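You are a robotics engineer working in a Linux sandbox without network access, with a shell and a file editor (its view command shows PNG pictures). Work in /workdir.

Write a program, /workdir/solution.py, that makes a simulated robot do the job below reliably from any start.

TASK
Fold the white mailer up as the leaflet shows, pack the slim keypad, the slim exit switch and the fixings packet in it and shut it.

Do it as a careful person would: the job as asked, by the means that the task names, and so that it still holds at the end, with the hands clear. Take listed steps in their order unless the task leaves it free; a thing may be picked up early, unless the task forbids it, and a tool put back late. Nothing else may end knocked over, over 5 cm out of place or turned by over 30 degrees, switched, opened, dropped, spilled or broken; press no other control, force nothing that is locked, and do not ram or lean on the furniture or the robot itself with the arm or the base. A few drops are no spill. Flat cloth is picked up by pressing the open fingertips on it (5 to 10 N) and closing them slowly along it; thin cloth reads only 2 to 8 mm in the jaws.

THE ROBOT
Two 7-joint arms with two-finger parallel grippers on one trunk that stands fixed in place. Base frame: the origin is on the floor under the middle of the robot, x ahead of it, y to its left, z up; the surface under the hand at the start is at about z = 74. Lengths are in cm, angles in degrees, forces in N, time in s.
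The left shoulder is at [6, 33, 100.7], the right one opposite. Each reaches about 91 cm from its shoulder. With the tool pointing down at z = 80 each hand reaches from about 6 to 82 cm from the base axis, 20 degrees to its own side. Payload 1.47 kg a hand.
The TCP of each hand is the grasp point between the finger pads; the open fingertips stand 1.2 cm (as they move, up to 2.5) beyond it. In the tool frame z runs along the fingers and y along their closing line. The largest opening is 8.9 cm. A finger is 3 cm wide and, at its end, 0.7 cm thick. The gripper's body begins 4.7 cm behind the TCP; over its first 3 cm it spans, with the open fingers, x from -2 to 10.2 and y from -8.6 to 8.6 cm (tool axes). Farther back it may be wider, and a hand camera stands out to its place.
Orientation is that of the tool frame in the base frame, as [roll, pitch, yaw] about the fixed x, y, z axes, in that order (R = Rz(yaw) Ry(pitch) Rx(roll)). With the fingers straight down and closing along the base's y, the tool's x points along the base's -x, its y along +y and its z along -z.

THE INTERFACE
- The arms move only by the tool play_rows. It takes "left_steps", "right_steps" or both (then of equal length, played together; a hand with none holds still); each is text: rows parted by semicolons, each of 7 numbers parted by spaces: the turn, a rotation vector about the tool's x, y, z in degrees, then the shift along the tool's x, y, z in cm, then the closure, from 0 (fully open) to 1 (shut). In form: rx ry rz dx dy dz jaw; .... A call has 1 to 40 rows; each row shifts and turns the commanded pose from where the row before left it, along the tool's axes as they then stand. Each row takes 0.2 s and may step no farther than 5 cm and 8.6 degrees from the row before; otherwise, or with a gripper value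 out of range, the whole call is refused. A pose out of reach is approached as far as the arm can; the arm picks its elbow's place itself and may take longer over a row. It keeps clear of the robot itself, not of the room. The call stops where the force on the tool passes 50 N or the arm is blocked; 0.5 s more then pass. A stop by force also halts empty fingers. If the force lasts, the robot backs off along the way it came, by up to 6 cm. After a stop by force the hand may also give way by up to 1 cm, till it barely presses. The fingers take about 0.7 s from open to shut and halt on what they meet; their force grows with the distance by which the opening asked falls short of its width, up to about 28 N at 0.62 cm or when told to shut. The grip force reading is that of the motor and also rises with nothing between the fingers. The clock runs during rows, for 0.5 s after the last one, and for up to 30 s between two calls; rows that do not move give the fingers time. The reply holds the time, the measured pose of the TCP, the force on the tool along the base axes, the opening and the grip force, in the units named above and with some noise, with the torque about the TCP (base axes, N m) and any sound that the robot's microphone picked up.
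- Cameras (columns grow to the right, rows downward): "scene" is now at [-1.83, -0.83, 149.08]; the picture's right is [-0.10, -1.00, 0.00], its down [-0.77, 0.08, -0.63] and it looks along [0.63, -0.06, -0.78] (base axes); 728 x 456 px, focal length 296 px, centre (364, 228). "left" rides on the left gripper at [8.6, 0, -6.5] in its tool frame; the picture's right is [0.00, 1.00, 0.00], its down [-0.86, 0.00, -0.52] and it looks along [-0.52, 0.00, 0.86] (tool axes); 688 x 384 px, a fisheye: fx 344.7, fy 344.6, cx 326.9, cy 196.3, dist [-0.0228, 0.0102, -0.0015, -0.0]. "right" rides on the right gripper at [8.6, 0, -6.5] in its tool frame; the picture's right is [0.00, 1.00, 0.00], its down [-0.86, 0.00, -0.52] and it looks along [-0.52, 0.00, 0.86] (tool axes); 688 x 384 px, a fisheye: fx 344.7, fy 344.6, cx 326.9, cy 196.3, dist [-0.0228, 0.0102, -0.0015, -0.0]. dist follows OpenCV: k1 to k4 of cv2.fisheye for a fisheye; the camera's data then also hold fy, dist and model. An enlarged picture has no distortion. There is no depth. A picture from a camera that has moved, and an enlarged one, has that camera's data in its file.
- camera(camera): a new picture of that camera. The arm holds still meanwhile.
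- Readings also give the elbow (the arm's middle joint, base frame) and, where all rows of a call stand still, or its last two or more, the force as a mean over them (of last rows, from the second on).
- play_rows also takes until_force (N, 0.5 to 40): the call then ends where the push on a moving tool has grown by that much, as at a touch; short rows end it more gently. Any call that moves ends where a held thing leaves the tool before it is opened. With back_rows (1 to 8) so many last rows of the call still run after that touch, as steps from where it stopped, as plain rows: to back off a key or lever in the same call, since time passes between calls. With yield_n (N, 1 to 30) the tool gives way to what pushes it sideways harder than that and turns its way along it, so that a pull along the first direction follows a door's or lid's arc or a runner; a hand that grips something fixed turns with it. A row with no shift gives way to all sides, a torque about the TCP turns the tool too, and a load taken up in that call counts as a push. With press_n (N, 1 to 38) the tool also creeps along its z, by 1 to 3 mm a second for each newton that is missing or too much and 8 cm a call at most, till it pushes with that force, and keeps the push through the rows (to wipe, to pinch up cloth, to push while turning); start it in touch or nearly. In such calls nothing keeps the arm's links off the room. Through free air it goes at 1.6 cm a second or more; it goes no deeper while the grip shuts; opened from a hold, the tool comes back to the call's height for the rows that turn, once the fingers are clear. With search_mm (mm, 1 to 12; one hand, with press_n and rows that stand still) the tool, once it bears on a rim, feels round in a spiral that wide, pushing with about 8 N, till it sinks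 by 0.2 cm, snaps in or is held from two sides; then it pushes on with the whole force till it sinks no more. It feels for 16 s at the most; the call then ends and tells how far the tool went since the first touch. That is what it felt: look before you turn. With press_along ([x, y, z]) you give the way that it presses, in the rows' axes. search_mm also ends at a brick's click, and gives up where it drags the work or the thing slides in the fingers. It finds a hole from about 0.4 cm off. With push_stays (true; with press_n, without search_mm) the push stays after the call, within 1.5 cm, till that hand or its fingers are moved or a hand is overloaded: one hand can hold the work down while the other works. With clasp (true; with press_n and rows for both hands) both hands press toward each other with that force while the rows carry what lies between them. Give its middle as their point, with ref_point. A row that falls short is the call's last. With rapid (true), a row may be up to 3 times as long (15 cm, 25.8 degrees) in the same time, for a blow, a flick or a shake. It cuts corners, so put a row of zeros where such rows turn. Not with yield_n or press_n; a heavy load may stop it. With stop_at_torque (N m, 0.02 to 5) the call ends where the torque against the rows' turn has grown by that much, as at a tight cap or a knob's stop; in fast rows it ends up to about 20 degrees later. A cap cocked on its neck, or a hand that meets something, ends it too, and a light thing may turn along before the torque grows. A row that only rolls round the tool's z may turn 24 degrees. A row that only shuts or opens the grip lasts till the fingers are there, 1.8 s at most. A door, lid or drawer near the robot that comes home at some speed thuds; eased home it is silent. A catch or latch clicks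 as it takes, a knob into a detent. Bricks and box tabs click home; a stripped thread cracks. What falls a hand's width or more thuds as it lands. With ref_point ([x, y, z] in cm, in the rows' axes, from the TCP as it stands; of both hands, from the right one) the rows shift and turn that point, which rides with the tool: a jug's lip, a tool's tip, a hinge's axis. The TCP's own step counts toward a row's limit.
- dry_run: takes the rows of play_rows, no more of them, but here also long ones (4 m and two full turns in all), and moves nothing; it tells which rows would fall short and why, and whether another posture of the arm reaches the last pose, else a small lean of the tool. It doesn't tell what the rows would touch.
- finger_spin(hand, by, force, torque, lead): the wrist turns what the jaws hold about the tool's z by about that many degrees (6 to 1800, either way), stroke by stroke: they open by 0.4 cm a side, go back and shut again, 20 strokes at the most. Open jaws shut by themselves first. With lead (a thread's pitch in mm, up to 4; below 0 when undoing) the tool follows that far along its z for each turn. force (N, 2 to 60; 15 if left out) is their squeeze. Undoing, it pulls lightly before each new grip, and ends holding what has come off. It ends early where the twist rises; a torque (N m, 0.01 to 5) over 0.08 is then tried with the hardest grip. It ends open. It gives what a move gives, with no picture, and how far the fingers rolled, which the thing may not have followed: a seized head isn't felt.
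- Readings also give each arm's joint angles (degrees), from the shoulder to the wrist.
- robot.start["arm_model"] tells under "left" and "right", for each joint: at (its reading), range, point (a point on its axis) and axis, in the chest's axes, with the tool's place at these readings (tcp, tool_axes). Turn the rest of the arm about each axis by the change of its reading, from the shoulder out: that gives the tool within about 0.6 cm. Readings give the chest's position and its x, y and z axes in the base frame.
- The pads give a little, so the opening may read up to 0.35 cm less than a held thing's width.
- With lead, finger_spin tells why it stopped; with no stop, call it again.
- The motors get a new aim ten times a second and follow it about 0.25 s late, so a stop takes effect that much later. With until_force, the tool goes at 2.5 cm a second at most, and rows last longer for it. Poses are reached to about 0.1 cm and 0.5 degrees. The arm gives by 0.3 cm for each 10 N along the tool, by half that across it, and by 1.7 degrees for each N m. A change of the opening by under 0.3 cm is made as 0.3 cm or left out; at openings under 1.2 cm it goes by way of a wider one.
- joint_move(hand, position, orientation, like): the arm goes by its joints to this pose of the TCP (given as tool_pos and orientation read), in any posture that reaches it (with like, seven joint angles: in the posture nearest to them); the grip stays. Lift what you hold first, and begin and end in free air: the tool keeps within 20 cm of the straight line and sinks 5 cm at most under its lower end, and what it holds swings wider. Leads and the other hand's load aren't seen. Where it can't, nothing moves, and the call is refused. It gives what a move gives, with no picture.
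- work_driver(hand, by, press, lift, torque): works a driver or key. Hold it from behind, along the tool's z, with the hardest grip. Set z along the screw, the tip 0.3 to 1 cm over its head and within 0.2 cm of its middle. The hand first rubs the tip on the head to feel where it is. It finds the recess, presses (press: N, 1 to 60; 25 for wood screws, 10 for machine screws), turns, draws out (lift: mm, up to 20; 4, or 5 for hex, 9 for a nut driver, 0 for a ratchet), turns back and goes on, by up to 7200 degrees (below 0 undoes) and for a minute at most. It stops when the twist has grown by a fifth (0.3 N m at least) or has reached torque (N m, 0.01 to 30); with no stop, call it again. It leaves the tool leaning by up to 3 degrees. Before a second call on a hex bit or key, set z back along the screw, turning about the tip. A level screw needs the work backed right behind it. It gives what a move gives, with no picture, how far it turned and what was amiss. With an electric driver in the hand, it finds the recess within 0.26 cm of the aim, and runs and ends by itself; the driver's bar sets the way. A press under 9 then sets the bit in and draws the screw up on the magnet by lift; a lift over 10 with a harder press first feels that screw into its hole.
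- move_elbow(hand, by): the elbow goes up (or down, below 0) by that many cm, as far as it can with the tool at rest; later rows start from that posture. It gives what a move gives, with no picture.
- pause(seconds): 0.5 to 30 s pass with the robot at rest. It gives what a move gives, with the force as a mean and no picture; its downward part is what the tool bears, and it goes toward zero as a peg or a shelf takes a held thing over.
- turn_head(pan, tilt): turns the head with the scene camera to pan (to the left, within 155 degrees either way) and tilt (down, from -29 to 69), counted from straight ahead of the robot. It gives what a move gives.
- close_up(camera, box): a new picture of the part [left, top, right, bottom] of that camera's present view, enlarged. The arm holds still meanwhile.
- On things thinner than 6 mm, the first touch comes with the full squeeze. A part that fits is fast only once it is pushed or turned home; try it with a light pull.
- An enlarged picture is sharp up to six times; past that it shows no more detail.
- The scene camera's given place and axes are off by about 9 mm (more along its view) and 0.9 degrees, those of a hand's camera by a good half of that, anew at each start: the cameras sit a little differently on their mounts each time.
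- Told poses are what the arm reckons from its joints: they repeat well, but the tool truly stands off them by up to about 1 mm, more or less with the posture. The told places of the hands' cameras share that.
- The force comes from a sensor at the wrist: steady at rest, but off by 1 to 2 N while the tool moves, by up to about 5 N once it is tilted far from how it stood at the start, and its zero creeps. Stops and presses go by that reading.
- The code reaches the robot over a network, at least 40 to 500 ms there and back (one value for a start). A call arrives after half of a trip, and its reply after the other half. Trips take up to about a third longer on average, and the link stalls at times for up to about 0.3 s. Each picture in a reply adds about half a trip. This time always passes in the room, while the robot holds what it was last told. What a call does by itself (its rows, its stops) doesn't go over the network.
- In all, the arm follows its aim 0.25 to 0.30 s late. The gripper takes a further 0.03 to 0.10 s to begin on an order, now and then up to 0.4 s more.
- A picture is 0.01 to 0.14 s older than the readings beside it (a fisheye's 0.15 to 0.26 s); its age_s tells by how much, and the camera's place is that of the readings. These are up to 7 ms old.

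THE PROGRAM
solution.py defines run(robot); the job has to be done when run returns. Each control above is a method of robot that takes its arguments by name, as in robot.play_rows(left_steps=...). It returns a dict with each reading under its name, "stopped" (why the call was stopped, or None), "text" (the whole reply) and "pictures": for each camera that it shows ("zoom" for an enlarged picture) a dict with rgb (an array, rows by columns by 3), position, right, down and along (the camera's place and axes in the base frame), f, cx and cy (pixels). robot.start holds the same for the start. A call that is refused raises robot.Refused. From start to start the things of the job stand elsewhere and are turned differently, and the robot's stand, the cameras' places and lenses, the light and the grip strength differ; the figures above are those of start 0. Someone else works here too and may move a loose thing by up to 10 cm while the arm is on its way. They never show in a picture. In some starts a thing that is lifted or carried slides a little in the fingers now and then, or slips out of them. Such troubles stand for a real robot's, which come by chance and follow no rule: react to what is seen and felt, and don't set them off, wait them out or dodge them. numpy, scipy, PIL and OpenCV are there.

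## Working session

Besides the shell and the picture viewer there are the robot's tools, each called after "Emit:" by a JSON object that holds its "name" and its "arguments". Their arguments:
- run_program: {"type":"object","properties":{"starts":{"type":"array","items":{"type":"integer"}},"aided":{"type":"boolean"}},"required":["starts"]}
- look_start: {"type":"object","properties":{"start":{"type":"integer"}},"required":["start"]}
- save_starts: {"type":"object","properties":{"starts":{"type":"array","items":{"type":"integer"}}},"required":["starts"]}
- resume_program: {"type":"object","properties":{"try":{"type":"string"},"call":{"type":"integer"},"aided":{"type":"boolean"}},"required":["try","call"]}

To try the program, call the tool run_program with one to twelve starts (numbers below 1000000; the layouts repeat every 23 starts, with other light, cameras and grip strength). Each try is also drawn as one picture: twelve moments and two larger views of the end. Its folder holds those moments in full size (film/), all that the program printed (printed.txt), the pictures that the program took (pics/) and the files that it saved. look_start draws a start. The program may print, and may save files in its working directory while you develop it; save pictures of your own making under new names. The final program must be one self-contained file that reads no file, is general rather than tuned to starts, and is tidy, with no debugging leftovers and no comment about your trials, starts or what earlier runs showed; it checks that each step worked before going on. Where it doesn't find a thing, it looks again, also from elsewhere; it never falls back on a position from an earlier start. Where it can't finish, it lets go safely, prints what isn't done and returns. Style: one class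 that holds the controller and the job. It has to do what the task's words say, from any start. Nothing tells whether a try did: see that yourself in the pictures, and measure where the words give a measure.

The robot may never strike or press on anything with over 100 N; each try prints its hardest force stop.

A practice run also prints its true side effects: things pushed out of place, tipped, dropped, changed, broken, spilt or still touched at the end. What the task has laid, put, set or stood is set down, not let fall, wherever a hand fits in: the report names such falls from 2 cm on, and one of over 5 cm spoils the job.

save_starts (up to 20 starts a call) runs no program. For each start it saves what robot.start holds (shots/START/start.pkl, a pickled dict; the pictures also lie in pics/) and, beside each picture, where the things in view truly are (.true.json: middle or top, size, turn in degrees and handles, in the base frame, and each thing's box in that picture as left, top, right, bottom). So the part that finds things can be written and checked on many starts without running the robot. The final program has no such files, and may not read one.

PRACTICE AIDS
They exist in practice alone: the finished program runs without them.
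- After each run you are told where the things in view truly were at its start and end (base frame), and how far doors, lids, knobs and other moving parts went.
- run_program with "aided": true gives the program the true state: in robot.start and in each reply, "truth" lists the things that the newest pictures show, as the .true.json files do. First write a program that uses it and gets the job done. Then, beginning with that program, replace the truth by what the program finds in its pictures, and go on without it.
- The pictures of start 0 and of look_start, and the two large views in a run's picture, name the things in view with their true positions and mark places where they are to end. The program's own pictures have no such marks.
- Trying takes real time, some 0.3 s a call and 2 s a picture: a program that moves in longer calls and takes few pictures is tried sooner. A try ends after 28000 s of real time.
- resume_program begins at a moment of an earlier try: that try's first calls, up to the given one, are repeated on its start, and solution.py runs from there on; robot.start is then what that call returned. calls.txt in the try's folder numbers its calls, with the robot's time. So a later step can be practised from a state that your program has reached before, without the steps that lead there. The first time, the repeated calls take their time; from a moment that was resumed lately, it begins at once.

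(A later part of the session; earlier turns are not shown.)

Emit:
{"name": "run_program", "arguments": {"starts": [61,60,63,51,47,55,58,62,48], "aided": true}}

```text
start 61: the program ran to its end; ended at 1216 s after 509 calls; force stops 0; side effects: none; picture: runs/064_start61/film.png
truly, at the start (base frame, cm): white mailer middle [56.8, -1.1, 74.1], turned -119.0 degrees; slim keypad middle [69.3, 35.6, 74.8], turned 148.0 degrees; white mailer inside top [57.2, -1.3, 74.3], turned -119.0 degrees; slim exit switch middle [68.1, -32.3, 74.8], turned 52.0 degrees; fixings packet middle [54.1, -36.7, 74.8], turned 67.0 degrees; white mailer left front ear middle [55.0, 14.4, 74.1], turned to -0.0 degrees (shut 90.0, open 0.0); white mailer front wall middle [48.8, 3.3, 74.1], turned to 0.0 degrees (shut 90.0, open 0.0); white mailer left outer wall middle [63.3, 10.6, 74.1], turned to 0.0 degrees (shut 90.0, open 0.0); white mailer left wall top middle [64.9, 13.6, 74.1], turned to 0.0 degrees (shut 90.0, open 0.0); white mailer right front ear middle [42.8, -8.0, 74.1], turned to -0.0 degrees (shut 90.0, open 0.0); white mailer right inner wall middle [47.2, -18.8, 74.1], turned to 0.0 degrees (shut 90.0, open 0.0); white mailer right wall top middle [48.8, -15.9, 74.1], turned to 0.0 degrees (shut 90.0, open 0.0); white mailer left inner wall middle [66.5, 16.5, 74.1], turned to 0.0 degrees (shut 90.0, open 0.0); white mailer right outer wall middle [50.4, -12.9, 74.1], turned to 0.0 degrees (shut 90.0, open 0.0); white mailer right back ear middle [58.7, -16.7, 74.1], turned to 0.0 degrees (shut 90.0, open 0.0); white mailer left back ear middle [70.9, 5.7, 74.1], turned to 0.0 degrees (shut 90.0, open 0.0)
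truly, at the end (base frame, cm): white mailer middle [49.0, -6.6, 74.1], turned -96.0 degrees; slim keypad middle [49.0, -0.8, 75.1], turned 87.0 degrees; white mailer right wall top middle [48.0, -16.6, 80.2], turned to 90.9 degrees (shut 90.0, open 0.0); white mailer right lid wing middle [48.1, -15.8, 77.8], turned to 90.2 degrees (shut 90.0, open 0.0); white mailer right outer wall middle [48.0, -16.9, 77.2], turned to 89.6 degrees (shut 90.0, open 0.0); white mailer right inner wall middle [48.0, -16.2, 77.2], turned to 88.4 degrees (shut 90.0, open 0.0); white mailer right back ear middle [51.3, -16.9, 77.0], turned to 89.6 degrees (shut 90.0, open 0.0); white mailer lid middle [49.1, -6.6, 80.0], turned to 90.8 degrees (shut 90.0, open 0.0); white mailer front wall middle [42.9, -6.0, 77.2], turned to 89.1 degrees (shut 90.0, open 0.0); white mailer tuck flap middle [43.2, -6.0, 77.1], turned to 88.9 degrees (shut 90.0, open 0.0); white mailer left wall top middle [50.1, 3.3, 80.2], turned to 93.9 degrees (shut 90.0, open 0.0); white mailer back wall middle [55.1, -7.3, 77.2], turned to 91.2 degrees (shut 90.0, open 0.0); white mailer left outer wall middle [50.1, 3.7, 77.2], turned to 89.6 degrees (shut 90.0, open 0.0); white mailer left lid wing middle [50.0, 2.6, 77.8], turned to 89.0 degrees (shut 90.0, open 0.0); white mailer left inner wall middle [50.0, 2.9, 77.2], turned to 85.4 degrees (shut 90.0, open 0.0)
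truly, parts that move: white mailer left front ear turns from 90 (shut) to 0 (open) degrees: -0 at the start, -0 to 158.7 on the way, 89.5 at the end; white mailer front wall turns from 90 (shut) to 0 (open) degrees: 0 at the start, 0 to 131.6 on the way, 89.1 at the end; white mailer left outer wall turns from 90 (shut) to 0 (open) degrees: 0 at the start, -3.4 to 90.5 on the way, 89.6 at the end; white mailer left wall top turns from 90 (shut) to 0 (open) degrees: 0 at the start, -0.3 to 98.8 on the way, 93.9 at the end; white mailer right front ear turns from 90 (shut) to 0 (open) degrees: -0 at the start, -0 to 145.5 on the way, 89.5 at the end; white mailer right inner wall turns from 90 (shut) to 0 (open) degrees: 0 at the start, 0 to 108.8 on the way, 88.4 at the end; white mailer right wall top turns from 90 (shut) to 0 (open) degrees: 0 at the start, 0 to 98.6 on the way, 90.9 at the end; white mailer left inner wall turns from 90 (shut) to 0 (open) degrees: 0 at the start, 0 to 98.7 on the way, 85.4 at the end
Setback in laying out the blank: the thing has slipped from the fingers.
Setback in raising the left side: the edge keeps slipping off the finger.
While drawing back: a pose is out of reach.
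The mailer is folded, packed and shut.

start 60: the program ran to its end; ended at 1610 s after 643 calls; force stops 0; side effects: none; picture: runs/064_start60/film.png
truly, at the start (base frame, cm): white mailer middle [55.3, -2.8, 74.1], turned -114.0 degrees; slim keypad middle [55.0, 27.3, 74.8], turned -140.0 degrees; white mailer inside top [55.7, -3.0, 74.3], turned -114.0 degrees; slim exit switch middle [45.3, -37.6, 74.8], turned -140.0 degrees; fixings packet middle [87.2, -21.6, 74.8], turned 126.0 degrees; white mailer right inner wall middle [47.0, -21.1, 74.1], turned to 0.0 degrees (shut 90.0, open 0.0); white mailer right wall top middle [48.4, -18.1, 74.1], turned to 0.0 degrees (shut 90.0, open 0.0); white mailer left front ear middle [52.3, 12.5, 74.1], turned to -0.0 degrees (shut 90.0, open 0.0); white mailer right front ear middle [41.8, -10.7, 74.1], turned to -0.0 degrees (shut 90.0, open 0.0); white mailer right outer wall middle [49.8, -15.0, 74.1], turned to 0.0 degrees (shut 90.0, open 0.0); white mailer front wall middle [47.0, 1.0, 74.1], turned to 0.0 degrees (shut 90.0, open 0.0); white mailer right back ear middle [58.3, -18.2, 74.1], turned to 0.0 degrees (shut 90.0, open 0.0); white mailer left outer wall middle [60.9, 9.4, 74.1], turned to 0.0 degrees (shut 90.0, open 0.0); white mailer left wall top middle [62.3, 12.5, 74.1], turned to 0.0 degrees (shut 90.0, open 0.0); white mailer left inner wall middle [63.7, 15.5, 74.1], turned to 0.0 degrees (shut 90.0, open 0.0); white mailer right lid wing middle [67.3, -20.9, 74.1], turned to 0.0 degrees (shut 90.0, open 0.0)
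truly, at the end (base frame, cm): white mailer middle [44.9, -5.9, 74.1], turned -107.0 degrees; slim keypad middle [45.4, -0.5, 75.1], turned 76.0 degrees; slim exit switch middle [42.6, -11.4, 75.1], turned -107.0 degrees; fixings packet middle [45.0, -6.1, 75.1], turned -106.0 degrees; white mailer right lid wing middle [42.2, -14.8, 82.7], turned to 87.9 degrees (shut 90.0, open 0.0); white mailer right wall top middle [41.9, -15.5, 80.3], turned to 89.1 degrees (shut 90.0, open 0.0); white mailer right back ear middle [45.2, -16.4, 77.1], turned to 89.5 degrees (shut 90.0, open 0.0); white mailer right outer wall middle [41.8, -15.8, 77.2], turned to 89.5 degrees (shut 90.0, open 0.0); white mailer right inner wall middle [42.0, -15.1, 77.3], turned to 90.3 degrees (shut 90.0, open 0.0)
truly, parts that move: white mailer right inner wall turns from 90 (shut) to 0 (open) degrees: 0 at the start, 0 to 109.6 on the way, 90.3 at the end; white mailer right wall top turns from 90 (shut) to 0 (open) degrees: 0 at the start, 0 to 98.1 on the way, 89.1 at the end; white mailer left front ear turns from 90 (shut) to 0 (open) degrees: -0 at the start, -0 to 144.7 on the way, 89.5 at the end; white mailer right front ear turns from 90 (shut) to 0 (open) degrees: -0 at the start, -0 to 141.7 on the way, 89.5 at the end; white mailer right outer wall turns from 90 (shut) to 0 (open) degrees: 0 at the start, 0 to 90.5 on the way, 89.5 at the end; white mailer front wall turns from 90 (shut) to 0 (open) degrees: 0 at the start, 0 to 131 on the way, 89.5 at the end; white mailer right back ear turns from 90 (shut) to 0 (open) degrees: 0 at the start, -1.2 to 142.1 on the way, 89.5 at the end; white mailer left outer wall turns from 90 (shut) to 0 (open) degrees: 0 at the start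, -2.4 to 90.5 on the way, 89.6 at the end
Setback in laying out the blank: the fingers came down on the exit switch.
Setback in raising the left side: a pose is out of reach.
Setback in shutting the lid: the lid stands ajar.
Setback in shutting the lid: a side of the box is in the way.
Setback in shutting the lid: the lid stands ajar.
Setback in shutting the lid: the lid stands ajar.
Setback in shutting the lid: the lid stands ajar.
Setback in shutting the lid: the lid stands ajar.
Not done: shutting the lid, clearing the hands.

start 63: the program ran to its end; ended at 1149 s after 420 calls; force stops 0; side effects: none; picture: runs/064_start63/film.png
truly, at the start (base frame, cm): white mailer middle [47.4, 4.5, 74.1], turned -79.0 degrees; slim keypad middle [57.8, 43.3, 74.8], turned 155.0 degrees; white mailer inside top [47.8, 4.5, 74.3], turned -79.0 degrees; slim exit switch middle [51.4, -23.8, 74.8], turned -44.0 degrees; fixings packet middle [79.6, -8.2, 74.8], turned 61.0 degrees; white mailer right front ear middle [40.9, -9.7, 74.1], turned to -0.0 degrees (shut 90.0, open 0.0); white mailer right wall top middle [50.5, -12.0, 74.1], turned to 0.0 degrees (shut 90.0, open 0.0); white mailer right outer wall middle [49.9, -8.7, 74.1], turned to 0.0 degrees (shut 90.0, open 0.0); white mailer right inner wall middle [51.2, -15.3, 74.1], turned to 0.0 degrees (shut 90.0, open 0.0); white mailer right back ear middle [58.7, -6.4, 74.1], turned to 0.0 degrees (shut 90.0, open 0.0); white mailer front wall middle [38.4, 2.8, 74.1], turned to 0.0 degrees (shut 90.0, open 0.0); white mailer back wall middle [56.5, 6.2, 74.1], turned to -0.0 degrees (shut 90.0, open 0.0); white mailer left inner wall middle [43.7, 24.2, 74.1], turned to 0.0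 degrees (shut 90.0, open 0.0); white mailer left wall top middle [44.3, 21.0, 74.1], turned to 0.0 degrees (shut 90.0, open 0.0); white mailer right lid wing middle [67.6, -3.4, 74.1], turned to 0.0 degrees (shut 90.0, open 0.0); white mailer left outer wall middle [44.9, 17.6, 74.1], turned to 0.0 degrees (shut 90.0, open 0.0)
truly, at the end (base frame, cm): white mailer middle [44.6, -7.2, 74.1], turned -89.0 degrees; slim keypad middle [43.7, -0.9, 75.1], turned 91.0 degrees; white mailer right wall top middle [44.7, -17.2, 80.2], turned to 93.2 degrees (shut 90.0, open 0.0); white mailer right lid wing middle [44.6, -16.4, 77.8], turned to 89.0 degrees (shut 90.0, open 0.0); white mailer right outer wall middle [44.7, -17.5, 77.2], turned to 89.6 degrees (shut 90.0, open 0.0); white mailer right inner wall middle [44.7, -16.8, 77.2], turned to 86.1 degrees (shut 90.0, open 0.0); white mailer right back ear middle [48.0, -17.1, 77.0], turned to 89.6 degrees (shut 90.0, open 0.0); white mailer lid middle [44.6, -7.2, 80.1], turned to 90.5 degrees (shut 90.0, open 0.0); white mailer left wall top middle [44.5, 2.9, 80.2], turned to 92.8 degrees (shut 90.0, open 0.0); white mailer tuck flap middle [38.7, -7.2, 77.2], turned to 89.1 degrees (shut 90.0, open 0.0); white mailer front wall middle [38.4, -7.2, 77.2], turned to 89.1 degrees (shut 90.0, open 0.0); white mailer left outer wall middle [44.5, 3.2, 77.2], turned to 89.6 degrees (shut 90.0, open 0.0); white mailer back wall middle [50.6, -7.1, 77.2], turned to 91.2 degrees (shut 90.0, open 0.0); white mailer left lid wing middle [44.5, 2.1, 77.8], turned to 89.0 degrees (shut 90.0, open 0.0); white mailer left inner wall middle [44.5, 2.5, 77.2], turned to 86.5 degrees (shut 90.0, open 0.0)
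truly, parts that move: white mailer right front ear turns from 90 (shut) to 0 (open) degrees: -0 at the start, -0 to 143.1 on the way, 89.5 at the end; white mailer right wall top turns from 90 (shut) to 0 (open) degrees: 0 at the start, 0 to 98.1 on the way, 93.2 at the end; white mailer right outer wall turns from 90 (shut) to 0 (open) degrees: 0 at the start, 0 to 90.4 on the way, 89.6 at the end; white mailer right inner wall turns from 90 (shut) to 0 (open) degrees: 0 at the start, 0 to 99.4 on the way, 86.1 at the end; white mailer right back ear turns from 90 (shut) to 0 (open) degrees: 0 at the start, -1.2 to 142 on the way, 89.6 at the end; white mailer front wall turns from 90 (shut) to 0 (open) degrees: 0 at the start, 0 to 131.2 on the way, 89.1 at the end; white mailer back wall turns from 90 (shut) to 0 (open) degrees: -0 at the start, -0 to 127.7 on the way, 91.2 at the end; white mailer left inner wall turns from 90 (shut) to 0 (open) degrees: 0 at the start, 0 to 109.1 on the way, 86.5 at the end
The mailer is folded, packed and shut.

start 51: the program ran to its end; ended at 1044 s after 458 calls; force stops 0; side effects: none; picture: runs/064_start51/film.png
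truly, at the start (base frame, cm): white mailer middle [50.2, 2.5, 74.1], turned -69.0 degrees; slim keypad middle [52.2, 30.3, 74.8], turned 30.0 degrees; white mailer inside top [50.5, 2.6, 74.3], turned -69.0 degrees; slim exit switch middle [80.6, -24.2, 74.8], turned 37.0 degrees; fixings packet middle [65.4, -24.8, 74.8], turned -4.0 degrees; white mailer right front ear middle [46.3, -12.7, 74.1], turned to -0.0 degrees (shut 90.0, open 0.0); white mailer left outer wall middle [45.4, 15.0, 74.1], turned to 0.0 degrees (shut 90.0, open 0.0); white mailer left wall top middle [44.1, 18.1, 74.1], turned to 0.0 degrees (shut 90.0, open 0.0); white mailer left inner wall middle [42.9, 21.2, 74.1], turned to 0.0 degrees (shut 90.0, open 0.0); white mailer left front ear middle [37.1, 11.1, 74.1], turned to -0.0 degrees (shut 90.0, open 0.0); white mailer right wall top middle [56.2, -13.2, 74.1], turned to 0.0 degrees (shut 90.0, open 0.0); white mailer right outer wall middle [55.0, -10.0, 74.1], turned to 0.0 degrees (shut 90.0, open 0.0); white mailer right inner wall middle [57.4, -16.3, 74.1], turned to 0.0 degrees (shut 90.0, open 0.0); white mailer left back ear middle [54.1, 17.6, 74.1], turned to 0.0 degrees (shut 90.0, open 0.0); white mailer front wall middle [41.6, -0.8, 74.1], turned to 0.0 degrees (shut 90.0, open 0.0); white mailer back wall middle [58.8, 5.8, 74.1], turned to -0.0 degrees (shut 90.0, open 0.0)
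truly, at the end (base frame, cm): white mailer middle [58.7, -12.0, 74.1], turned -142.0 degrees; slim keypad middle [62.2, -9.0, 75.1], turned -153.0 degrees; white mailer inside top [58.9, -12.3, 74.3], turned -142.0 degrees; slim exit switch middle [57.7, -13.9, 75.1], turned 38.0 degrees; fixings packet middle [53.0, -37.2, 74.8], turned 89.0 degrees; white mailer right lid wing middle [51.0, -20.8, 84.7], turned to -7.4 degrees (shut 90.0, open 0.0); white mailer right wall top middle [50.8, -18.2, 80.2], turned to 93.8 degrees (shut 90.0, open 0.0); white mailer right outer wall middle [50.5, -18.5, 77.2], turned to 89.6 degrees (shut 90.0, open 0.0); white mailer lid middle [59.9, -13.5, 84.5], turned to 46.3 degrees (shut 90.0, open 0.0)
truly, parts that move: white mailer right front ear turns from 90 (shut) to 0 (open) degrees: -0 at the start, -0 to 143.4 on the way, 89.5 at the end; white mailer left outer wall turns from 90 (shut) to 0 (open) degrees: 0 at the start, -3 to 90.5 on the way, 89.6 at the end; white mailer left wall top turns from 90 (shut) to 0 (open) degrees: 0 at the start, -0.1 to 98.9 on the way, 94.8 at the end; white mailer left inner wall turns from 90 (shut) to 0 (open) degrees: 0 at the start, 0 to 108.3 on the way, 84.5 at the end; white mailer left front ear turns from 90 (shut) to 0 (open) degrees: -0 at the start, -0 to 144.1 on the way, 89.5 at the end; white mailer right wall top turns from 90 (shut) to 0 (open) degrees: 0 at the start, -0.1 to 98.8 on the way, 93.8 at the end; white mailer right outer wall turns from 90 (shut) to 0 (open) degrees: 0 at the start, 0 to 90.4 on the way, 89.6 at the end; white mailer right inner wall turns from 90 (shut) to 0 (open) degrees: 0 at the start, 0 to 109.6 on the way, 85.5 at the end
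Setback in packing the fixings packet: the mailer has moved.
While drawing back: the thing has slipped from the fingers.
Setback in packing the fixings packet: the mailer has moved.
Setback in packing the fixings packet: the mailer has moved.
Setback in packing the fixings packet: the mailer has moved.
Setback in packing the fixings packet: the mailer has moved.
Setback in packing the fixings packet: the mailer has moved.
Not done: packing the fixings packet, folding the left wing, folding the right wing, folding the tuck flap, shutting the lid, clearing the hands.

start 47: the program ran to its end; ended at 1167 s after 475 calls; force stops 0; side effects: none; picture: runs/064_start47/film.png
truly, at the start (base frame, cm): white mailer middle [56.2, 0.9, 74.1], turned 73.0 degrees; slim keypad middle [65.9, 33.1, 74.8], turned 62.0 degrees; white mailer inside top [55.8, 1.1, 74.3], turned 73.0 degrees; slim exit switch middle [47.2, -31.7, 74.8], turned 60.0 degrees; fixings packet middle [57.9, -36.9, 74.8], turned -20.0 degrees; white mailer lid middle [38.7, 6.2, 74.1], turned to -0.0 degrees (shut 90.0, open 0.0); white mailer tuck flap middle [30.4, 8.7, 74.1], turned to -0.0 degrees (shut 90.0, open 0.0); white mailer right lid wing middle [41.9, 17.2, 74.1], turned to 0.0 degrees (shut 90.0, open 0.0); white mailer left inner wall middle [50.4, -18.3, 74.1], turned to 0.0 degrees (shut 90.0, open 0.0); white mailer back wall middle [47.4, 3.6, 74.1], turned to -0.0 degrees (shut 90.0, open 0.0); white mailer left wall top middle [51.4, -15.1, 74.1], turned to 0.0 degrees (shut 90.0, open 0.0); white mailer left lid wing middle [35.3, -4.8, 74.1], turned to 0.0 degrees (shut 90.0, open 0.0); white mailer left back ear middle [43.9, -8.7, 74.1],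 turned to 0.0 degrees (shut 90.0, open 0.0); white mailer right back ear middle [51.2, 15.7, 74.1], turned to 0.0 degrees (shut 90.0, open 0.0); white mailer left outer wall middle [52.4, -11.9, 74.1], turned to 0.0 degrees (shut 90.0, open 0.0); white mailer right outer wall middle [60.1, 13.8, 74.1], turned to 0.0 degrees (shut 90.0, open 0.0)
truly, at the end (base frame, cm): white mailer middle [44.4, -8.4, 74.1], turned -88.0 degrees; slim keypad middle [44.0, -2.8, 75.1], turned -88.0 degrees; white mailer right wall top middle [44.8, -18.4, 80.3], turned to 88.8 degrees (shut 90.0, open 0.0); white mailer right lid wing middle [44.7, -17.7, 77.8], turned to 89.0 degrees (shut 90.0, open 0.0); white mailer right outer wall middle [44.8, -18.8, 77.2], turned to 89.5 degrees (shut 90.0, open 0.0); white mailer right inner wall middle [44.8, -18.1, 77.3], turned to 90.5 degrees (shut 90.0, open 0.0); white mailer right back ear middle [48.1, -18.3, 77.0], turned to 89.6 degrees (shut 90.0, open 0.0); white mailer lid middle [44.5, -8.4, 80.0], turned to 90.8 degrees (shut 90.0, open 0.0); white mailer left wall top middle [44.1, 1.6, 80.2], turned to 92.8 degrees (shut 90.0, open 0.0); white mailer front wall middle [38.2, -8.6, 77.2], turned to 89.1 degrees (shut 90.0, open 0.0); white mailer tuck flap middle [38.5, -8.6, 77.1], turned to 88.9 degrees (shut 90.0, open 0.0); white mailer left outer wall middle [44.1, 1.9, 77.2], turned to 89.6 degrees (shut 90.0, open 0.0); white mailer back wall middle [50.5, -8.2, 77.2], turned to 91.2 degrees (shut 90.0, open 0.0); white mailer left lid wing middle [44.1, 0.8, 77.8], turned to 89.0 degrees (shut 90.0, open 0.0); white mailer left inner wall middle [44.1, 1.2, 77.2], turned to 86.5 degrees (shut 90.0, open 0.0)
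truly, parts that move: white mailer lid turns from 90 (shut) to 0 (open) degrees: -0 at the start, -57 to 91 on the way, 90.8 at the end; white mailer tuck flap turns from 90 (shut) to 0 (open) degrees: -0 at the start, -55.7 to 140.1 on the way, 88.9 at the end; white mailer right lid wing turns from 90 (shut) to 0 (open) degrees: 0 at the start, -1.5 to 149.8 on the way, 89 at the end; white mailer left inner wall turns from 90 (shut) to 0 (open) degrees: 0 at the start, 0 to 108.7 on the way, 86.5 at the end; white mailer back wall turns from 90 (shut) to 0 (open) degrees: -0 at the start, -0 to 128.3 on the way, 91.2 at the end; white mailer left wall top turns from 90 (shut) to 0 (open) degrees: 0 at the start, -0.2 to 98.9 on the way, 92.8 at the end; white mailer left lid wing turns from 90 (shut) to 0 (open) degrees: 0 at the start, 0 to 149.6 on the way, 89 at the end; white mailer left back ear turns from 90 (shut) to 0 (open) degrees: 0 at the start, -4.7 to 141.7 on the way, 89.8 at the end
Setback in laying out the blank: the exit switch is not in the fingers.
The mailer is folded, packed and shut.

start 55: the program ran to its end; ended at 1158 s after 491 calls; force stops 0; side effects: none; picture: runs/064_start55/film.png
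truly, at the start (base frame, cm): white mailer middle [61.6, 8.0, 74.1], turned 36.0 degrees; slim keypad middle [57.2, 53.3, 74.8], turned 21.0 degrees; white mailer inside top [61.4, 8.4, 74.3], turned 36.0 degrees; slim exit switch middle [56.5, -31.0, 74.8], turned -2.0 degrees; fixings packet middle [59.2, -14.6, 74.8], turned -76.0 degrees; white mailer tuck flap middle [45.7, 29.8, 74.1], turned to -0.0 degrees (shut 90.0, open 0.0); white mailer lid middle [50.8, 22.8, 74.1], turned to -0.0 degrees (shut 90.0, open 0.0); white mailer right lid wing middle [60.0, 29.6, 74.1], turned to 0.0 degrees (shut 90.0, open 0.0); white mailer left lid wing middle [41.5, 16.1, 74.1], turned to 0.0 degrees (shut 90.0, open 0.0); white mailer back wall middle [56.2, 15.5, 74.1], turned to -0.0 degrees (shut 90.0, open 0.0); white mailer left inner wall middle [45.4, -3.8, 74.1], turned to 0.0 degrees (shut 90.0, open 0.0); white mailer right back ear middle [66.5, 22.9, 74.1], turned to 0.0 degrees (shut 90.0, open 0.0); white mailer left wall top middle [48.0, -1.9, 74.1], turned to 0.0 degrees (shut 90.0, open 0.0); white mailer left back ear middle [46.0, 7.8, 74.1], turned to 0.0 degrees (shut 90.0, open 0.0); white mailer left front ear middle [56.7, -6.8, 74.1], turned to -0.0 degrees (shut 90.0, open 0.0); white mailer left outer wall middle [50.8, 0.1, 74.1], turned to 0.0 degrees (shut 90.0, open 0.0)
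truly, at the end (base frame, cm): white mailer middle [44.0, -7.9, 74.1], turned -90.0 degrees; slim keypad middle [43.3, -2.2, 75.1], turned -89.0 degrees; white mailer right wall top middle [44.0, -17.9, 80.3], turned to 90.2 degrees (shut 90.0, open 0.0); white mailer right lid wing middle [44.0, -17.1, 77.8], turned to 89.0 degrees (shut 90.0, open 0.0); white mailer right outer wall middle [44.0, -18.2, 77.2], turned to 89.5 degrees (shut 90.0, open 0.0); white mailer right inner wall middle [44.0, -17.5, 77.2], turned to 89.2 degrees (shut 90.0, open 0.0); white mailer right back ear middle [47.4, -17.9, 77.0], turned to 89.6 degrees (shut 90.0, open 0.0); white mailer lid middle [44.0, -7.9, 80.1], turned to 90.5 degrees (shut 90.0, open 0.0); white mailer left wall top middle [44.0, 2.1, 80.2], turned to 93.0 degrees (shut 90.0, open 0.0); white mailer tuck flap middle [38.1, -7.9, 77.2], turned to 89.2 degrees (shut 90.0, open 0.0); white mailer front wall middle [37.8, -7.9, 77.2], turned to 89.1 degrees (shut 90.0, open 0.0); white mailer left outer wall middle [44.0, 2.5, 77.2], turned to 89.6 degrees (shut 90.0, open 0.0); white mailer back wall middle [50.1, -7.9, 77.2], turned to 91.2 degrees (shut 90.0, open 0.0); white mailer left lid wing middle [44.0, 1.4, 77.8], turned to 89.0 degrees (shut 90.0, open 0.0); white mailer left inner wall middle [44.0, 1.8, 77.2], turned to 86.3 degrees (shut 90.0, open 0.0)
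truly, parts that move: white mailer tuck flap turns from 90 (shut) to 0 (open) degrees: -0 at the start, -54 to 139.5 on the way, 89.2 at the end; white mailer lid turns from 90 (shut) to 0 (open) degrees: -0 at the start, -56.2 to 91 on the way, 90.5 at the end; white mailer right lid wing turns from 90 (shut) to 0 (open) degrees: 0 at the start, -1.5 to 150 on the way, 89 at the end; white mailer left lid wing turns from 90 (shut) to 0 (open) degrees: 0 at the start, 0 to 149.4 on the way, 89 at the end; white mailer back wall turns from 90 (shut) to 0 (open) degrees: -0 at the start, -0 to 128.3 on the way, 91.2 at the end; white mailer left inner wall turns from 90 (shut) to 0 (open) degrees: 0 at the start, 0 to 108.5 on the way, 86.3 at the end; white mailer right back ear turns from 90 (shut) to 0 (open) degrees: 0 at the start, -1.3 to 141 on the way, 89.6 at the end; white mailer left wall top turns from 90 (shut) to 0 (open) degrees: 0 at the start, -0.2 to 99.2 on the way, 93 at the end
Setback in laying out the blank: the exit switch is not in the fingers.
Setback in packing the fixings packet: the thing has slipped from the fingers.
The mailer is folded, packed and shut.

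start 58: the program ran to its end; ended at 1300 s after 584 calls; force stops 0; side effects: none; picture: runs/064_start58/film.png
truly, at the start (base frame, cm): white mailer middle [55.5, 1.3, 74.1], turned 40.0 degrees; slim keypad middle [57.0, 48.1, 74.8], turned -88.0 degrees; white mailer inside top [55.3, 1.6, 74.3], turned 40.0 degrees; slim exit switch middle [44.2, -22.4, 74.8], turned 161.0 degrees; fixings packet middle [52.9, -29.3, 74.8], turned 163.0 degrees; white mailer lid middle [43.9, 15.4, 74.1], turned to -0.0 degrees (shut 90.0, open 0.0); white mailer tuck flap middle [38.3, 22.1, 74.1], turned to -0.0 degrees (shut 90.0, open 0.0); white mailer back wall middle [49.6, 8.4, 74.1], turned to -0.0 degrees (shut 90.0, open 0.0); white mailer left lid wing middle [35.0, 8.1, 74.1], turned to 0.0 degrees (shut 90.0, open 0.0); white mailer right lid wing middle [52.6, 22.8, 74.1], turned to 0.0 degrees (shut 90.0, open 0.0); white mailer left inner wall middle [40.0, -11.5, 74.1], turned to 0.0 degrees (shut 90.0, open 0.0); white mailer left back ear middle [39.9, 0.2, 74.1], turned to 0.0 degrees (shut 90.0, open 0.0); white mailer right back ear middle [59.5, 16.4, 74.1], turned to 0.0 degrees (shut 90.0, open 0.0); white mailer left wall top middle [42.6, -9.4, 74.1], turned to 0.0 degrees (shut 90.0, open 0.0); white mailer left front ear middle [51.5, -13.8, 74.1], turned to -0.0 degrees (shut 90.0, open 0.0); white mailer left outer wall middle [45.2, -7.2, 74.1], turned to 0.0 degrees (shut 90.0, open 0.0)
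truly, at the end (base frame, cm): white mailer middle [44.9, -7.7, 74.1], turned -89.0 degrees; slim keypad middle [44.1, -2.0, 75.1], turned -88.0 degrees; white mailer right wall top middle [45.0, -17.7, 80.2], turned to 91.6 degrees (shut 90.0, open 0.0); white mailer right lid wing middle [45.0, -16.9, 77.8], turned to 89.0 degrees (shut 90.0, open 0.0); white mailer right outer wall middle [45.0, -18.0, 77.2], turned to 89.6 degrees (shut 90.0, open 0.0); white mailer right inner wall middle [45.0, -17.3, 77.2], turned to 87.7 degrees (shut 90.0, open 0.0); white mailer right back ear middle [48.4, -17.6, 77.0], turned to 89.6 degrees (shut 90.0, open 0.0); white mailer lid middle [44.9, -7.7, 80.1], turned to 90.4 degrees (shut 90.0, open 0.0); white mailer left wall top middle [44.7, 2.4, 80.2], turned to 92.7 degrees (shut 90.0, open 0.0); white mailer tuck flap middle [39.0, -7.7, 77.2], turned to 89.2 degrees (shut 90.0, open 0.0); white mailer front wall middle [38.7, -7.8, 77.2], turned to 89.1 degrees (shut 90.0, open 0.0); white mailer left outer wall middle [44.7, 2.7, 77.2], turned to 89.6 degrees (shut 90.0, open 0.0); white mailer back wall middle [51.0, -7.6, 77.2], turned to 91.2 degrees (shut 90.0, open 0.0); white mailer left lid wing middle [44.7, 1.6, 77.8], turned to 89.0 degrees (shut 90.0, open 0.0); white mailer left inner wall middle [44.7, 2.0, 77.2], turned to 86.6 degrees (shut 90.0, open 0.0)
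truly, parts that move: white mailer lid turns from 90 (shut) to 0 (open) degrees: -0 at the start, -56.5 to 91 on the way, 90.4 at the end; white mailer tuck flap turns from 90 (shut) to 0 (open) degrees: -0 at the start, -55.2 to 139.7 on the way, 89.2 at the end; white mailer back wall turns from 90 (shut) to 0 (open) degrees: -0 at the start, -0 to 127.8 on the way, 91.2 at the end; white mailer left lid wing turns from 90 (shut) to 0 (open) degrees: 0 at the start, 0 to 151.8 on the way, 89 at the end; white mailer right lid wing turns from 90 (shut) to 0 (open) degrees: 0 at the start, -1.5 to 151.2 on the way, 89 at the end; white mailer left inner wall turns from 90 (shut) to 0 (open) degrees: 0 at the start, 0 to 109.3 on the way, 86.6 at the end; white mailer left back ear turns from 90 (shut) to 0 (open) degrees: 0 at the start, -3.7 to 143.1 on the way, 89.6 at the end; white mailer right back ear turns from 90 (shut) to 0 (open) degrees: 0 at the start, -1.2 to 141.8 on the way, 89.6 at the end
Setback in packing the exit switch: the thing has slipped from the fingers.
Setback in packing the exit switch: the fingers came down on the exit switch.
Setback in packing the exit switch: the fingers came down on the exit switch.
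Setback in packing the exit switch: the fingers came down on the exit switch.
Setback in packing the exit switch: the fingers came down on the exit switch.
The mailer is folded, packed and shut.

start 62: the program ran to its end; ended at 1092 s after 449 calls; force stops 0; side effects: none; picture: runs/064_start62/film.png
truly, at the start (base frame, cm): white mailer middle [59.6, 6.7, 74.1], turned 152.0 degrees; slim keypad middle [53.7, 33.2, 74.8], turned 67.0 degrees; white mailer inside top [59.4, 6.3, 74.3], turned 152.0 degrees; slim exit switch middle [67.8, -34.1, 74.8], turned -136.0 degrees; fixings packet middle [53.1, -31.2, 74.8], turned -163.0 degrees; white mailer tuck flap middle [47.1, -17.2, 74.1], turned to -0.0 degrees (shut 90.0, open 0.0); white mailer right front ear middle [52.5, 20.6, 74.1], turned to -0.0 degrees (shut 90.0, open 0.0); white mailer right inner wall middle [41.8, 16.0, 74.1], turned to 0.0 degrees (shut 90.0, open 0.0); white mailer right wall top middle [44.7, 14.4, 74.1], turned to 0.0 degrees (shut 90.0, open 0.0); white mailer lid middle [51.2, -9.5, 74.1], turned to -0.0 degrees (shut 90.0, open 0.0); white mailer right outer wall middle [47.7, 12.9, 74.1], turned to 0.0 degrees (shut 90.0, open 0.0); white mailer left lid wing middle [61.3, -14.9, 74.1], turned to 0.0 degrees (shut 90.0, open 0.0); white mailer right lid wing middle [40.9, -4.3, 74.1], turned to 0.0 degrees (shut 90.0, open 0.0); white mailer right back ear middle [44.1, 4.5, 74.1], turned to 0.0 degrees (shut 90.0, open 0.0); white mailer back wall middle [55.3, -1.5, 74.1], turned to -0.0 degrees (shut 90.0, open 0.0); white mailer front wall middle [63.9, 14.8, 74.1], turned to 0.0 degrees (shut 90.0, open 0.0)
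truly, at the end (base frame, cm): white mailer middle [43.7, -7.2, 74.1], turned -92.0 degrees; slim keypad middle [43.5, -1.1, 75.1], turned -90.0 degrees; white mailer right wall top middle [43.3, -17.2, 80.3], turned to 87.4 degrees (shut 90.0, open 0.0); white mailer right lid wing middle [43.3, -16.5, 77.8], turned to 89.0 degrees (shut 90.0, open 0.0); white mailer right outer wall middle [43.3, -17.6, 77.2], turned to 89.6 degrees (shut 90.0, open 0.0); white mailer right inner wall middle [43.3, -16.9, 77.3], turned to 91.9 degrees (shut 90.0, open 0.0); white mailer right back ear middle [46.6, -17.4, 77.0], turned to 89.6 degrees (shut 90.0, open 0.0); white mailer lid middle [43.7, -7.2, 80.1], turned to 90.5 degrees (shut 90.0, open 0.0); white mailer left wall top middle [44.1, 2.8, 80.2], turned to 92.4 degrees (shut 90.0, open 0.0); white mailer tuck flap middle [37.8, -7.0, 77.2], turned to 89.1 degrees (shut 90.0, open 0.0); white mailer front wall middle [37.5, -7.0, 77.2], turned to 89.1 degrees (shut 90.0, open 0.0); white mailer left outer wall middle [44.1, 3.1, 77.2], turned to 89.6 degrees (shut 90.0, open 0.0); white mailer back wall middle [49.8, -7.5, 77.2], turned to 91.2 degrees (shut 90.0, open 0.0); white mailer left lid wing middle [44.1, 2.0, 77.8], turned to 89.0 degrees (shut 90.0, open 0.0); white mailer left inner wall middle [44.1, 2.4, 77.2], turned to 86.9 degrees (shut 90.0, open 0.0)
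truly, parts that move: white mailer tuck flap turns from 90 (shut) to 0 (open) degrees: -0 at the start, -56 to 139.5 on the way, 89.1 at the end; white mailer right front ear turns from 90 (shut) to 0 (open) degrees: -0 at the start, -0 to 145 on the way, 89.5 at the end; white mailer right inner wall turns from 90 (shut) to 0 (open) degrees: 0 at the start, 0 to 99.9 on the way, 91.9 at the end; white mailer right wall top turns from 90 (shut) to 0 (open) degrees: 0 at the start, 0 to 98.4 on the way, 87.4 at the end; white mailer lid turns from 90 (shut) to 0 (open) degrees: -0 at the start, -56.3 to 91 on the way, 90.5 at the end; white mailer right outer wall turns from 90 (shut) to 0 (open) degrees: 0 at the start, 0 to 90.4 on the way, 89.6 at the end; white mailer left lid wing turns from 90 (shut) to 0 (open) degrees: 0 at the start, 0 to 150.1 on the way, 89 at the end; white mailer right lid wing turns from 90 (shut) to 0 (open) degrees: 0 at the start, -1.5 to 151.4 on the way, 89 at the end
The mailer is folded, packed and shut.

start 48: the program ran to its end; ended at 1212 s after 506 calls; force stops 0; side effects: none; picture: runs/064_start48/film.png
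truly, at the start (base frame, cm): white mailer middle [69.4, 21.3, 74.1], turned 83.0 degrees; slim keypad middle [61.7, 49.1, 74.8], turned 101.0 degrees; white mailer inside top [69.0, 21.4, 74.3], turned 83.0 degrees; slim exit switch middle [79.6, -13.9, 74.8], turned 72.0 degrees; fixings packet middle [53.3, -27.4, 74.8], turned -59.0 degrees; white mailer right lid wing middle [52.4, 34.8, 74.1], turned to 0.0 degrees (shut 90.0, open 0.0); white mailer right back ear middle [61.8, 35.0, 74.1], turned to 0.0 degrees (shut 90.0, open 0.0); white mailer lid middle [51.2, 23.4, 74.1], turned to -0.0 degrees (shut 90.0, open 0.0); white mailer tuck flap middle [42.6, 24.4, 74.1], turned to -0.0 degrees (shut 90.0, open 0.0); white mailer back wall middle [60.2, 22.4, 74.1], turned to -0.0 degrees (shut 90.0, open 0.0); white mailer right outer wall middle [70.9, 34.6, 74.1], turned to 0.0 degrees (shut 90.0, open 0.0); white mailer right wall top middle [71.3, 38.0, 74.1], turned to 0.0 degrees (shut 90.0, open 0.0); white mailer right inner wall middle [71.6, 41.3, 74.1], turned to 0.0 degrees (shut 90.0, open 0.0); white mailer left lid wing middle [49.8, 12.0, 74.1], turned to 0.0 degrees (shut 90.0, open 0.0); white mailer left back ear middle [58.9, 9.7, 74.1], turned to 0.0 degrees (shut 90.0, open 0.0); white mailer right front ear middle [79.8, 32.9, 74.1], turned to -0.0 degrees (shut 90.0, open 0.0)
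truly, at the end (base frame, cm): white mailer middle [43.5, -7.1, 74.1], turned -90.0 degrees; slim keypad middle [43.0, -1.4, 75.1], turned 91.0 degrees; white mailer right wall top middle [43.5, -17.1, 80.2], turned to 92.3 degrees (shut 90.0, open 0.0); white mailer right lid wing middle [43.4, -16.4, 77.8], turned to 89.0 degrees (shut 90.0, open 0.0); white mailer right outer wall middle [43.5, -17.5, 77.2], turned to 89.6 degrees (shut 90.0, open 0.0); white mailer right inner wall middle [43.5, -16.7, 77.2], turned to 87.0 degrees (shut 90.0, open 0.0); white mailer right back ear middle [46.8, -17.1, 77.0], turned to 89.6 degrees (shut 90.0, open 0.0); white mailer lid middle [43.5, -7.1, 80.1], turned to 90.4 degrees (shut 90.0, open 0.0); white mailer left wall top middle [43.5, 2.9, 80.2], turned to 92.2 degrees (shut 90.0, open 0.0); white mailer tuck flap middle [37.6, -7.1, 77.2], turned to 89.2 degrees (shut 90.0, open 0.0); white mailer front wall middle [37.3, -7.1, 77.2], turned to 89.1 degrees (shut 90.0, open 0.0); white mailer left outer wall middle [43.5, 3.2, 77.2], turned to 89.6 degrees (shut 90.0, open 0.0); white mailer back wall middle [49.6, -7.1, 77.2], turned to 91.2 degrees (shut 90.0, open 0.0); white mailer left front ear middle [40.1, 2.9, 77.1], turned to 89.5 degrees (shut 90.0, open 0.0); white mailer left lid wing middle [43.5, 2.1, 77.8], turned to 89.0 degrees (shut 90.0, open 0.0); white mailer left inner wall middle [43.5, 2.5, 77.2], turned to 87.1 degrees (shut 90.0, open 0.0)
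truly, parts that move: white mailer right lid wing turns from 90 (shut) to 0 (open) degrees: 0 at the start, -1.5 to 152.4 on the way, 89 at the end; white mailer right back ear turns from 90 (shut) to 0 (open) degrees: 0 at the start, -1.3 to 142.7 on the way, 89.6 at the end; white mailer lid turns from 90 (shut) to 0 (open) degrees: -0 at the start, -57.4 to 91 on the way, 90.4 at the end; white mailer tuck flap turns from 90 (shut) to 0 (open) degrees: -0 at the start, -56 to 140.2 on the way, 89.2 at the end; white mailer back wall turns from 90 (shut) to 0 (open) degrees: -0 at the start, -0 to 127.8 on the way, 91.2 at the end; white mailer right outer wall turns from 90 (shut) to 0 (open) degrees: 0 at the start, 0 to 90.4 on the way, 89.6 at the end; white mailer right wall top turns from 90 (shut) to 0 (open) degrees: 0 at the start, 0 to 99 on the way, 92.3 at the end; white mailer right inner wall turns from 90 (shut) to 0 (open) degrees: 0 at the start, 0 to 108.1 on the way, 87 at the end
Setback in packing the fixings packet: the fixings packet is not in the fingers.
The mailer is folded, packed and shut.
```

```bash
cd /workdir && python3 summ.py 064 | grep -v '^   P'
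```

```text
## 064_start47 ['473', 't1166', 'clear_hands:1040'] cal  u 0.10 v -0.07 yaw 0.1 worst [0.24, -0.2, 0.4] measfail 0 strokes 5 parks 1
   BW . 128 . 83 80 . FW 132>78 ears 141>84 146>87 140>83 144>86 OW 81>44 83>45 rollF [28.4, 6.3] clicks ['roll_side*2', 'roll_side*2'] wings 149>. 149>87 flap 140>84
   ! JUMP slim exit switch [47.2, -31.7, 74.8] -> [43.3, -36.0, 74.8] yaw 56.0 tilt 0 <12 clear_table/pick:608
   ! JUMP slim exit switch [43.3, -36.0, 74.8] -> [41.7, -37.7, 74.8] yaw 56.0 tilt 0 <13 clear_table/pick:609
   ! RETREAT Setback('the exit switch is not in the fingers') <15 retreat/back_off:791
   wood ['_side:9181.00', '_side:9181.00', 'wing:10051.00', 'wing:10051.00'] inhand ['-0.46', 's0.20', '-0.35', 's0.60', '-0.42', 's-0.40']
   frontslip 0.4 -0.6 lifts 4 curl 98>79 99>79 slack 0 drags 4 near 0 held ['86/86'] END ['FW=89.1 LOW=89.6 LWT=92.8 L=90.8 RBE=89.6 RFE=89.5 RIW=90.5 RLW=89.0 ROW=89.5 RWT=88.8 TF=88.9']
The mailer is folded, packed and shut.
## 064_start48 ['504', 't1212', 'clear_hands:1040'] cal  u 0.03 v 0.02 yaw 0.4 worst [0.14, 0.19, -0.6] measfail 0 strokes 7 parks 1
   BW . 128 . 83 79 . FW 132>78 ears 142>84 145>86 142>84 144>85 OW 82>44 82>44 rollF [23.4, 30.6] clicks ['roll_side*2', 'roll_side*2'] wings 151>. 152>. flap 140>84
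   ! JUMP white mailer [44.8, -6.8, 74.1] -> [45.3, -4.8, 74.1] yaw -83.0 tilt 0 <342 pack/settle_posture:451
   ! JUMP fixings packet [58.4, -40.3, 74.8] -> [53.2, -34.3, 74.8] yaw 89.0 tilt 0 <401 pack/pick:608
   ! JUMP fixings packet [53.2, -34.3, 74.8] -> [51.9, -32.9, 74.8] yaw 88.0 tilt 0 <402 pack/pick:609
   ! RETREAT Setback('the fixings packet is not in the fingers') <404 retreat/back_off:791
   ! JUMP white mailer [45.3, -4.9, 74.1] -> [43.5, -7.0, 74.2] yaw -90.0 tilt 0 <420 find_again/fetch:1128
   ! JUMP slim keypad [44.0, 1.2, 75.1] -> [42.9, -0.8, 75.2] yaw 92.0 tilt 0 <420 find_again/fetch:1128
   ! JUMP slim exit switch [45.6, -10.9, 75.1] -> [43.7, -12.7, 75.1] yaw 91.0 tilt 0 <420 find_again/fetch:1128
   wood ['_side:9181.00', '_side:9181.00', 'wing:10051.00', 'wing:10051.00'] inhand ['-0.21', 's0.60', '-0.22', 's0.60', '-0.36', 's-0.40']
   frontslip 0.5 -1.1 lifts 3 curl 99>78 93>93/99>81 slack 0 drags 4 near 0 held ['./.'] END ['BW=91.2 FW=89.1 LFE=89.5 LOW=89.6 LWT=92.2 L=90.4 RBE=89.6 RIW=87.0 RLW=89.0 ROW=89.6 RWT=92.3 TF=89.2']
The mailer is folded, packed and shut.
## 064_start51 ['458', 't1044', 'aside/transfer:440'] cal  u -0.00 v 0.04 yaw -0.0 worst [13.21, -7.46, 90.5] measfail 6 strokes 2 parks 1
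   BW . 128 . 83 79 . FW 132>78 ears 142>84 144>85 142>84 143>85 OW 80>43 83>45 rollF [26.5, 21.5] clicks ['roll_side*2', 'roll_side*2'] wings  flap 
   ! JUMP white mailer [44.6, -7.7, 74.1] -> [42.3, -8.9, 74.1] yaw -103.0 tilt 0 <310 pack/settle_posture:451
   ! RETREAT Setback('the mailer has moved') <375 put_back/transfer:440
   ! JUMP white mailer [56.9, -4.9, 74.2] -> [58.7, -12.0, 74.1] yaw -142.0 tilt 0 <389 pinch/transfer:440
   ! JUMP slim keypad [60.4, -2.4, 75.2] -> [62.2, -9.0, 75.1] yaw -153.0 tilt 0 <389 pinch/transfer:440
   ! JUMP slim exit switch [56.4, -7.5, 75.1] -> [57.8, -13.9, 75.1] yaw 38.0 tilt 0 <389 pinch/transfer:440
   ! RETREAT Setback('the mailer has moved') <397 retreat/back_off:791
   ! RETREAT Setback('the mailer has moved') <410 retreat/back_off:791
   ! ...3 more
   wood ['_side:9181.00', '_side:9181.00', 'pack0.90', 'relocate0.10', 'relocate0.45', 'relocate0.45', 'relocate0.44', 'relocate0.44', 'relocate0.44'] inhand ['-0.32', 's0.25', '-0.28', 's-0.30']
   frontslip 0.5 -1.0 lifts 3 curl 99>78 93>93/99>78 slack 0 drags 4 near 0 held ['87/86'] END []
Not done: packing the fixings packet, folding the left wing, folding the right wing, folding the tuck flap, shutting the lid, clearing the hands.
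## 064_start55 ['489', 't1158', 'clear_hands:1040'] cal  u 0.06 v 0.00 yaw -0.1 worst [0.19, -0.13, 0.4] measfail 0 strokes 4 parks 1
   BW . 128 . 83 80 . FW 131>78 ears 143>85 146>86 141>83 144>85 OW 80>43 83>45 rollF [25.5, 23.1] clicks ['roll_side*2', 'roll_side*2'] wings 149>87 87>87/149>87 flap 140>84
   ! JUMP slim exit switch [56.5, -31.0, 74.8] -> [50.7, -31.6, 74.8] yaw -5.0 tilt 0 <12 clear_table/pick:608
   ! JUMP slim exit switch [50.7, -31.6, 74.8] -> [47.3, -31.9, 74.8] yaw -6.0 tilt 0 <13 clear_table/pick:609
   ! RETREAT Setback('the exit switch is not in the fingers') <15 retreat/back_off:791
   ! 184 t420 raise_front:857 left hand OOR: row 4 (row 4: the arm would meet the robot's body; short by 0.3 cm and 0.0 degrees)
   ! RETREAT Setback('the thing has slipped from the fingers') <397 retreat/back_off:791
   wood ['_side:9181.00', '_side:9181.00', 'wing:10051.00', 'wing:10051.00'] inhand ['-0.12', 's0.75', '-0.28', 's0.50', '0.15', 's-0.20']
   frontslip 0.5 -1.0 lifts 3 curl 99>78 99>79 slack 0 drags 4 near 0 held ['86/87'] END ['FW=89.1 LOW=89.6 LWT=93.0 L=90.5 RBE=89.6 RFE=89.5 RIW=89.2 RLW=89.0 ROW=89.5 RWT=90.2 TF=89.2']
Setback in packing the fixings packet: the thing has slipped from the fingers.
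The mailer is folded, packed and shut.
## 064_start58 ['582', 't1300', 'clear_hands:1040'] cal  u 0.08 v -0.01 yaw -0.1 worst [0.19, 0.11, -0.4] measfail 0 strokes 4 parks 1
   BW . 128 . 83 79 . FW 133>79 ears 143>84 145>86 142>84 144>85 OW 82>44 83>45 rollF [24.1, 24.4] clicks ['roll_side*2', 'roll_side*2'] wings 150>. 150>. flap 140>84
   ! 359 t865 pack:686 heard: thud STOP stopped in row 9 (right hand): the held thing left the tool; the commanded pose is now the
   ! RETREAT Setback('the thing has slipped from the fingers') <360 retreat/back_off:791
   ! RETREAT Setback('the fingers came down on the exit switch') <386 retreat/back_off:791
   ! RETREAT Setback('the fingers came down on the exit switch') <412 retreat/back_off:791
   ! RETREAT Setback('the fingers came down on the exit switch') <438 retreat/back_off:791
   ! RETREAT Setback('the fingers came down on the exit switch') <464 retreat/back_off:791
   wood ['_side:9181.00', '_side:9181.00', 'wing:10051.00', 'wing:10051.00'] inhand ['-0.44', 's0.65', '-0.32', 's0.75', '-0.37', 's0.75', '-0.06', 's-0.20']
   frontslip 0.4 -0.8 lifts 4 curl 98>78 93>93/99>80 slack 0 drags 4 near 0 held ['./86'] END ['FW=89.1 LOW=89.6 LWT=92.7 L=90.4 RBE=89.6 RFE=89.5 RIW=87.7 RLW=89.0 ROW=89.6 RWT=91.6 TF=89.2']
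Setback in packing the exit switch: the fingers came down on the exit switch.
Setback in packing the exit switch: the fingers came down on the exit switch.
The mailer is folded, packed and shut.
## 064_start60 ['643', 't1610', 'aside/transfer:440'] cal  u 0.04 v 0.03 yaw 0.3 worst [0.19, -0.12, -0.4] measfail 0 strokes 2 parks 1
   BW . 128 . 83 79 . FW 131>78 ears 142>84 145>86 141>84 142>84 OW 80>43 76>41 rollF [25.7, 21.1] clicks ['roll_side*2', 'roll_side*2'] wings 149>. 149>87 flap 140>84
   ! JUMP slim exit switch [45.3, -37.6, 74.8] -> [49.6, -34.1, 74.8] yaw -142.0 tilt 0 <12 clear_table/pick:608
   ! RETREAT Setback('the fingers came down on the exit switch') <14 retreat/back_off:791
   ! JUMP white mailer [55.3, -2.8, 74.1] -> [52.3, -0.2, 74.2] yaw -118.0 tilt 0 <47 pick/draw_near:578
   ! JUMP fixings packet [87.2, -21.6, 74.8] -> [77.5, -21.6, 74.8] yaw 126.0 tilt 0 <47 pick/draw_near:578
   ! JUMP white mailer [52.3, -0.2, 74.1] -> [48.5, 5.2, 74.1] yaw -131.0 tilt 0 <51 pick/draw_near:578
   ! JUMP fixings packet [77.5, -21.6, 74.8] -> [67.7, -21.3, 74.8] yaw 126.0 tilt 0 <51 pick/draw_near:578
   ! 302 t743 raise_side:912 left hand OOR: row 3 (row 3: joint 3, 7 at its end (1 is at the shoulder); short by 0.5 cm and 7.0 degrees)
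   ! ...11 more
   wood ['_side:9181.00', '_side:9181.00', 'wing:10051.00', 'wing:10051.00'] inhand ['-0.37', 's0.55', '-0.53', 's0.40', '0.01', 's0.10']
   frontslip 0.5 -0.8 lifts 4 curl 98>78  slack 0 drags 4 near 2 held ['86/86'] END []
Setback in shutting the lid: the lid stands ajar.
Setback in shutting the lid: the lid stands ajar.
Setback in shutting the lid: the lid stands ajar.
Not done: shutting the lid, clearing the hands.
## 064_start61 ['507', 't1216', 'clear_hands:1040'] cal  u -0.08 v 0.01 yaw -0.0 worst [1.27, 0.34, -0.7] measfail 6 strokes 3 parks 1
   BW . 128 . 83 80 . FW 132>78 ears 141>83 158>130 142>84 145>86 OW 82>44 84>46 rollF [24.2, 20.9] clicks ['roll_side*2', 'roll_side*2'] wings 150>. 154>. flap 140>84
   ! RETREAT Setback('the thing has slipped from the fingers') <17 retreat/back_off:791
   ! RETREAT Setback('the edge keeps slipping off the finger') <314 retreat/back_off:791
   ! 317 t765 retreat/rise:1110 left hand OOR: row 4 (row 4: joint 6 at its end (1 is at the shoulder); short by 1.1 cm and 0.0 degrees)
   wood ['_side:9181.00', '_side:9181.00', 'wing:10051.00', 'wing:10051.00'] inhand ['-0.41', 's0.50', '-0.3', 's0.55', '0.01', 's-0.10']
   frontslip 0.5 -0.9 lifts 8 curl 99>82 99>79 slack 0 drags 4 near 0 held ['86/85'] END ['BW=91.2 FW=89.1 LWT=93.9 L=90.8 RBE=89.6 RFE=89.5 RIW=88.4 RLW=90.2 ROW=89.6 RWT=90.9 TF=88.9']
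Setback in raising the left side: the edge keeps slipping off the finger.
While drawing back: a pose is out of reach.
The mailer is folded, packed and shut.
## 064_start62 ['447', 't1092', 'clear_hands:1040'] cal  u -0.03 v -0.01 yaw -0.5 worst [0.14, -0.13, -0.5] measfail 0 strokes 4 parks 1
   BW . 128 . 83 79 . FW 132>78 ears 141>83 145>86 141>83 145>86 OW 81>44 83>45 rollF [25.7, 26.2] clicks ['roll_side*2', 'roll_side*2'] wings 150>. 150>. flap 140>84
   wood ['_side:9181.00', '_side:9181.00', 'wing:10051.00', 'wing:10051.00'] inhand ['-0.2', 's0.55', '-0.23', 's0.45', '0.23', 's0.15']
   frontslip 0.4 -0.7 lifts 4 curl 98>78 87>87/99>78 slack 0 drags 4 near 0 held ['87/86'] END ['FW=89.1 LOW=89.6 LWT=92.4 L=90.5 RBE=89.6 RFE=89.5 RIW=91.9 RLW=89.0 ROW=89.6 RWT=87.4 TF=89.1']
## 064_start63 ['418', 't1148', 'clear_hands:1040'] cal  u 0.00 v 0.03 yaw 0.3 worst [0.14, -0.08, -0.4] measfail 0 strokes 2 parks 1
   BW . 128 . 83 79 . FW 131>78 ears 143>84 146>87 142>84 143>85 OW 80>43 83>46 rollF [22.9, 26.6] clicks ['roll_side*2', 'roll_side*2'] wings 150>. 151>. flap 139>84
   wood ['_side:9181.00', '_side:9181.00', 'wing:10051.00', 'wing:10051.00'] inhand ['-0.07', 's0.95', '-0.32', 's0.65', '0.13', 's0.05']
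   frontslip 0.4 -1.0 lifts 3 curl 98>76 94>94/100>81 slack 0 drags 4 near 0 held ['86/86'] END ['FW=89.1 LOW=89.6 LWT=92.8 L=90.5 RBE=89.6 RFE=89.5 RIW=86.1 RLW=89.0 ROW=89.6 RWT=93.2 TF=89.1']
```

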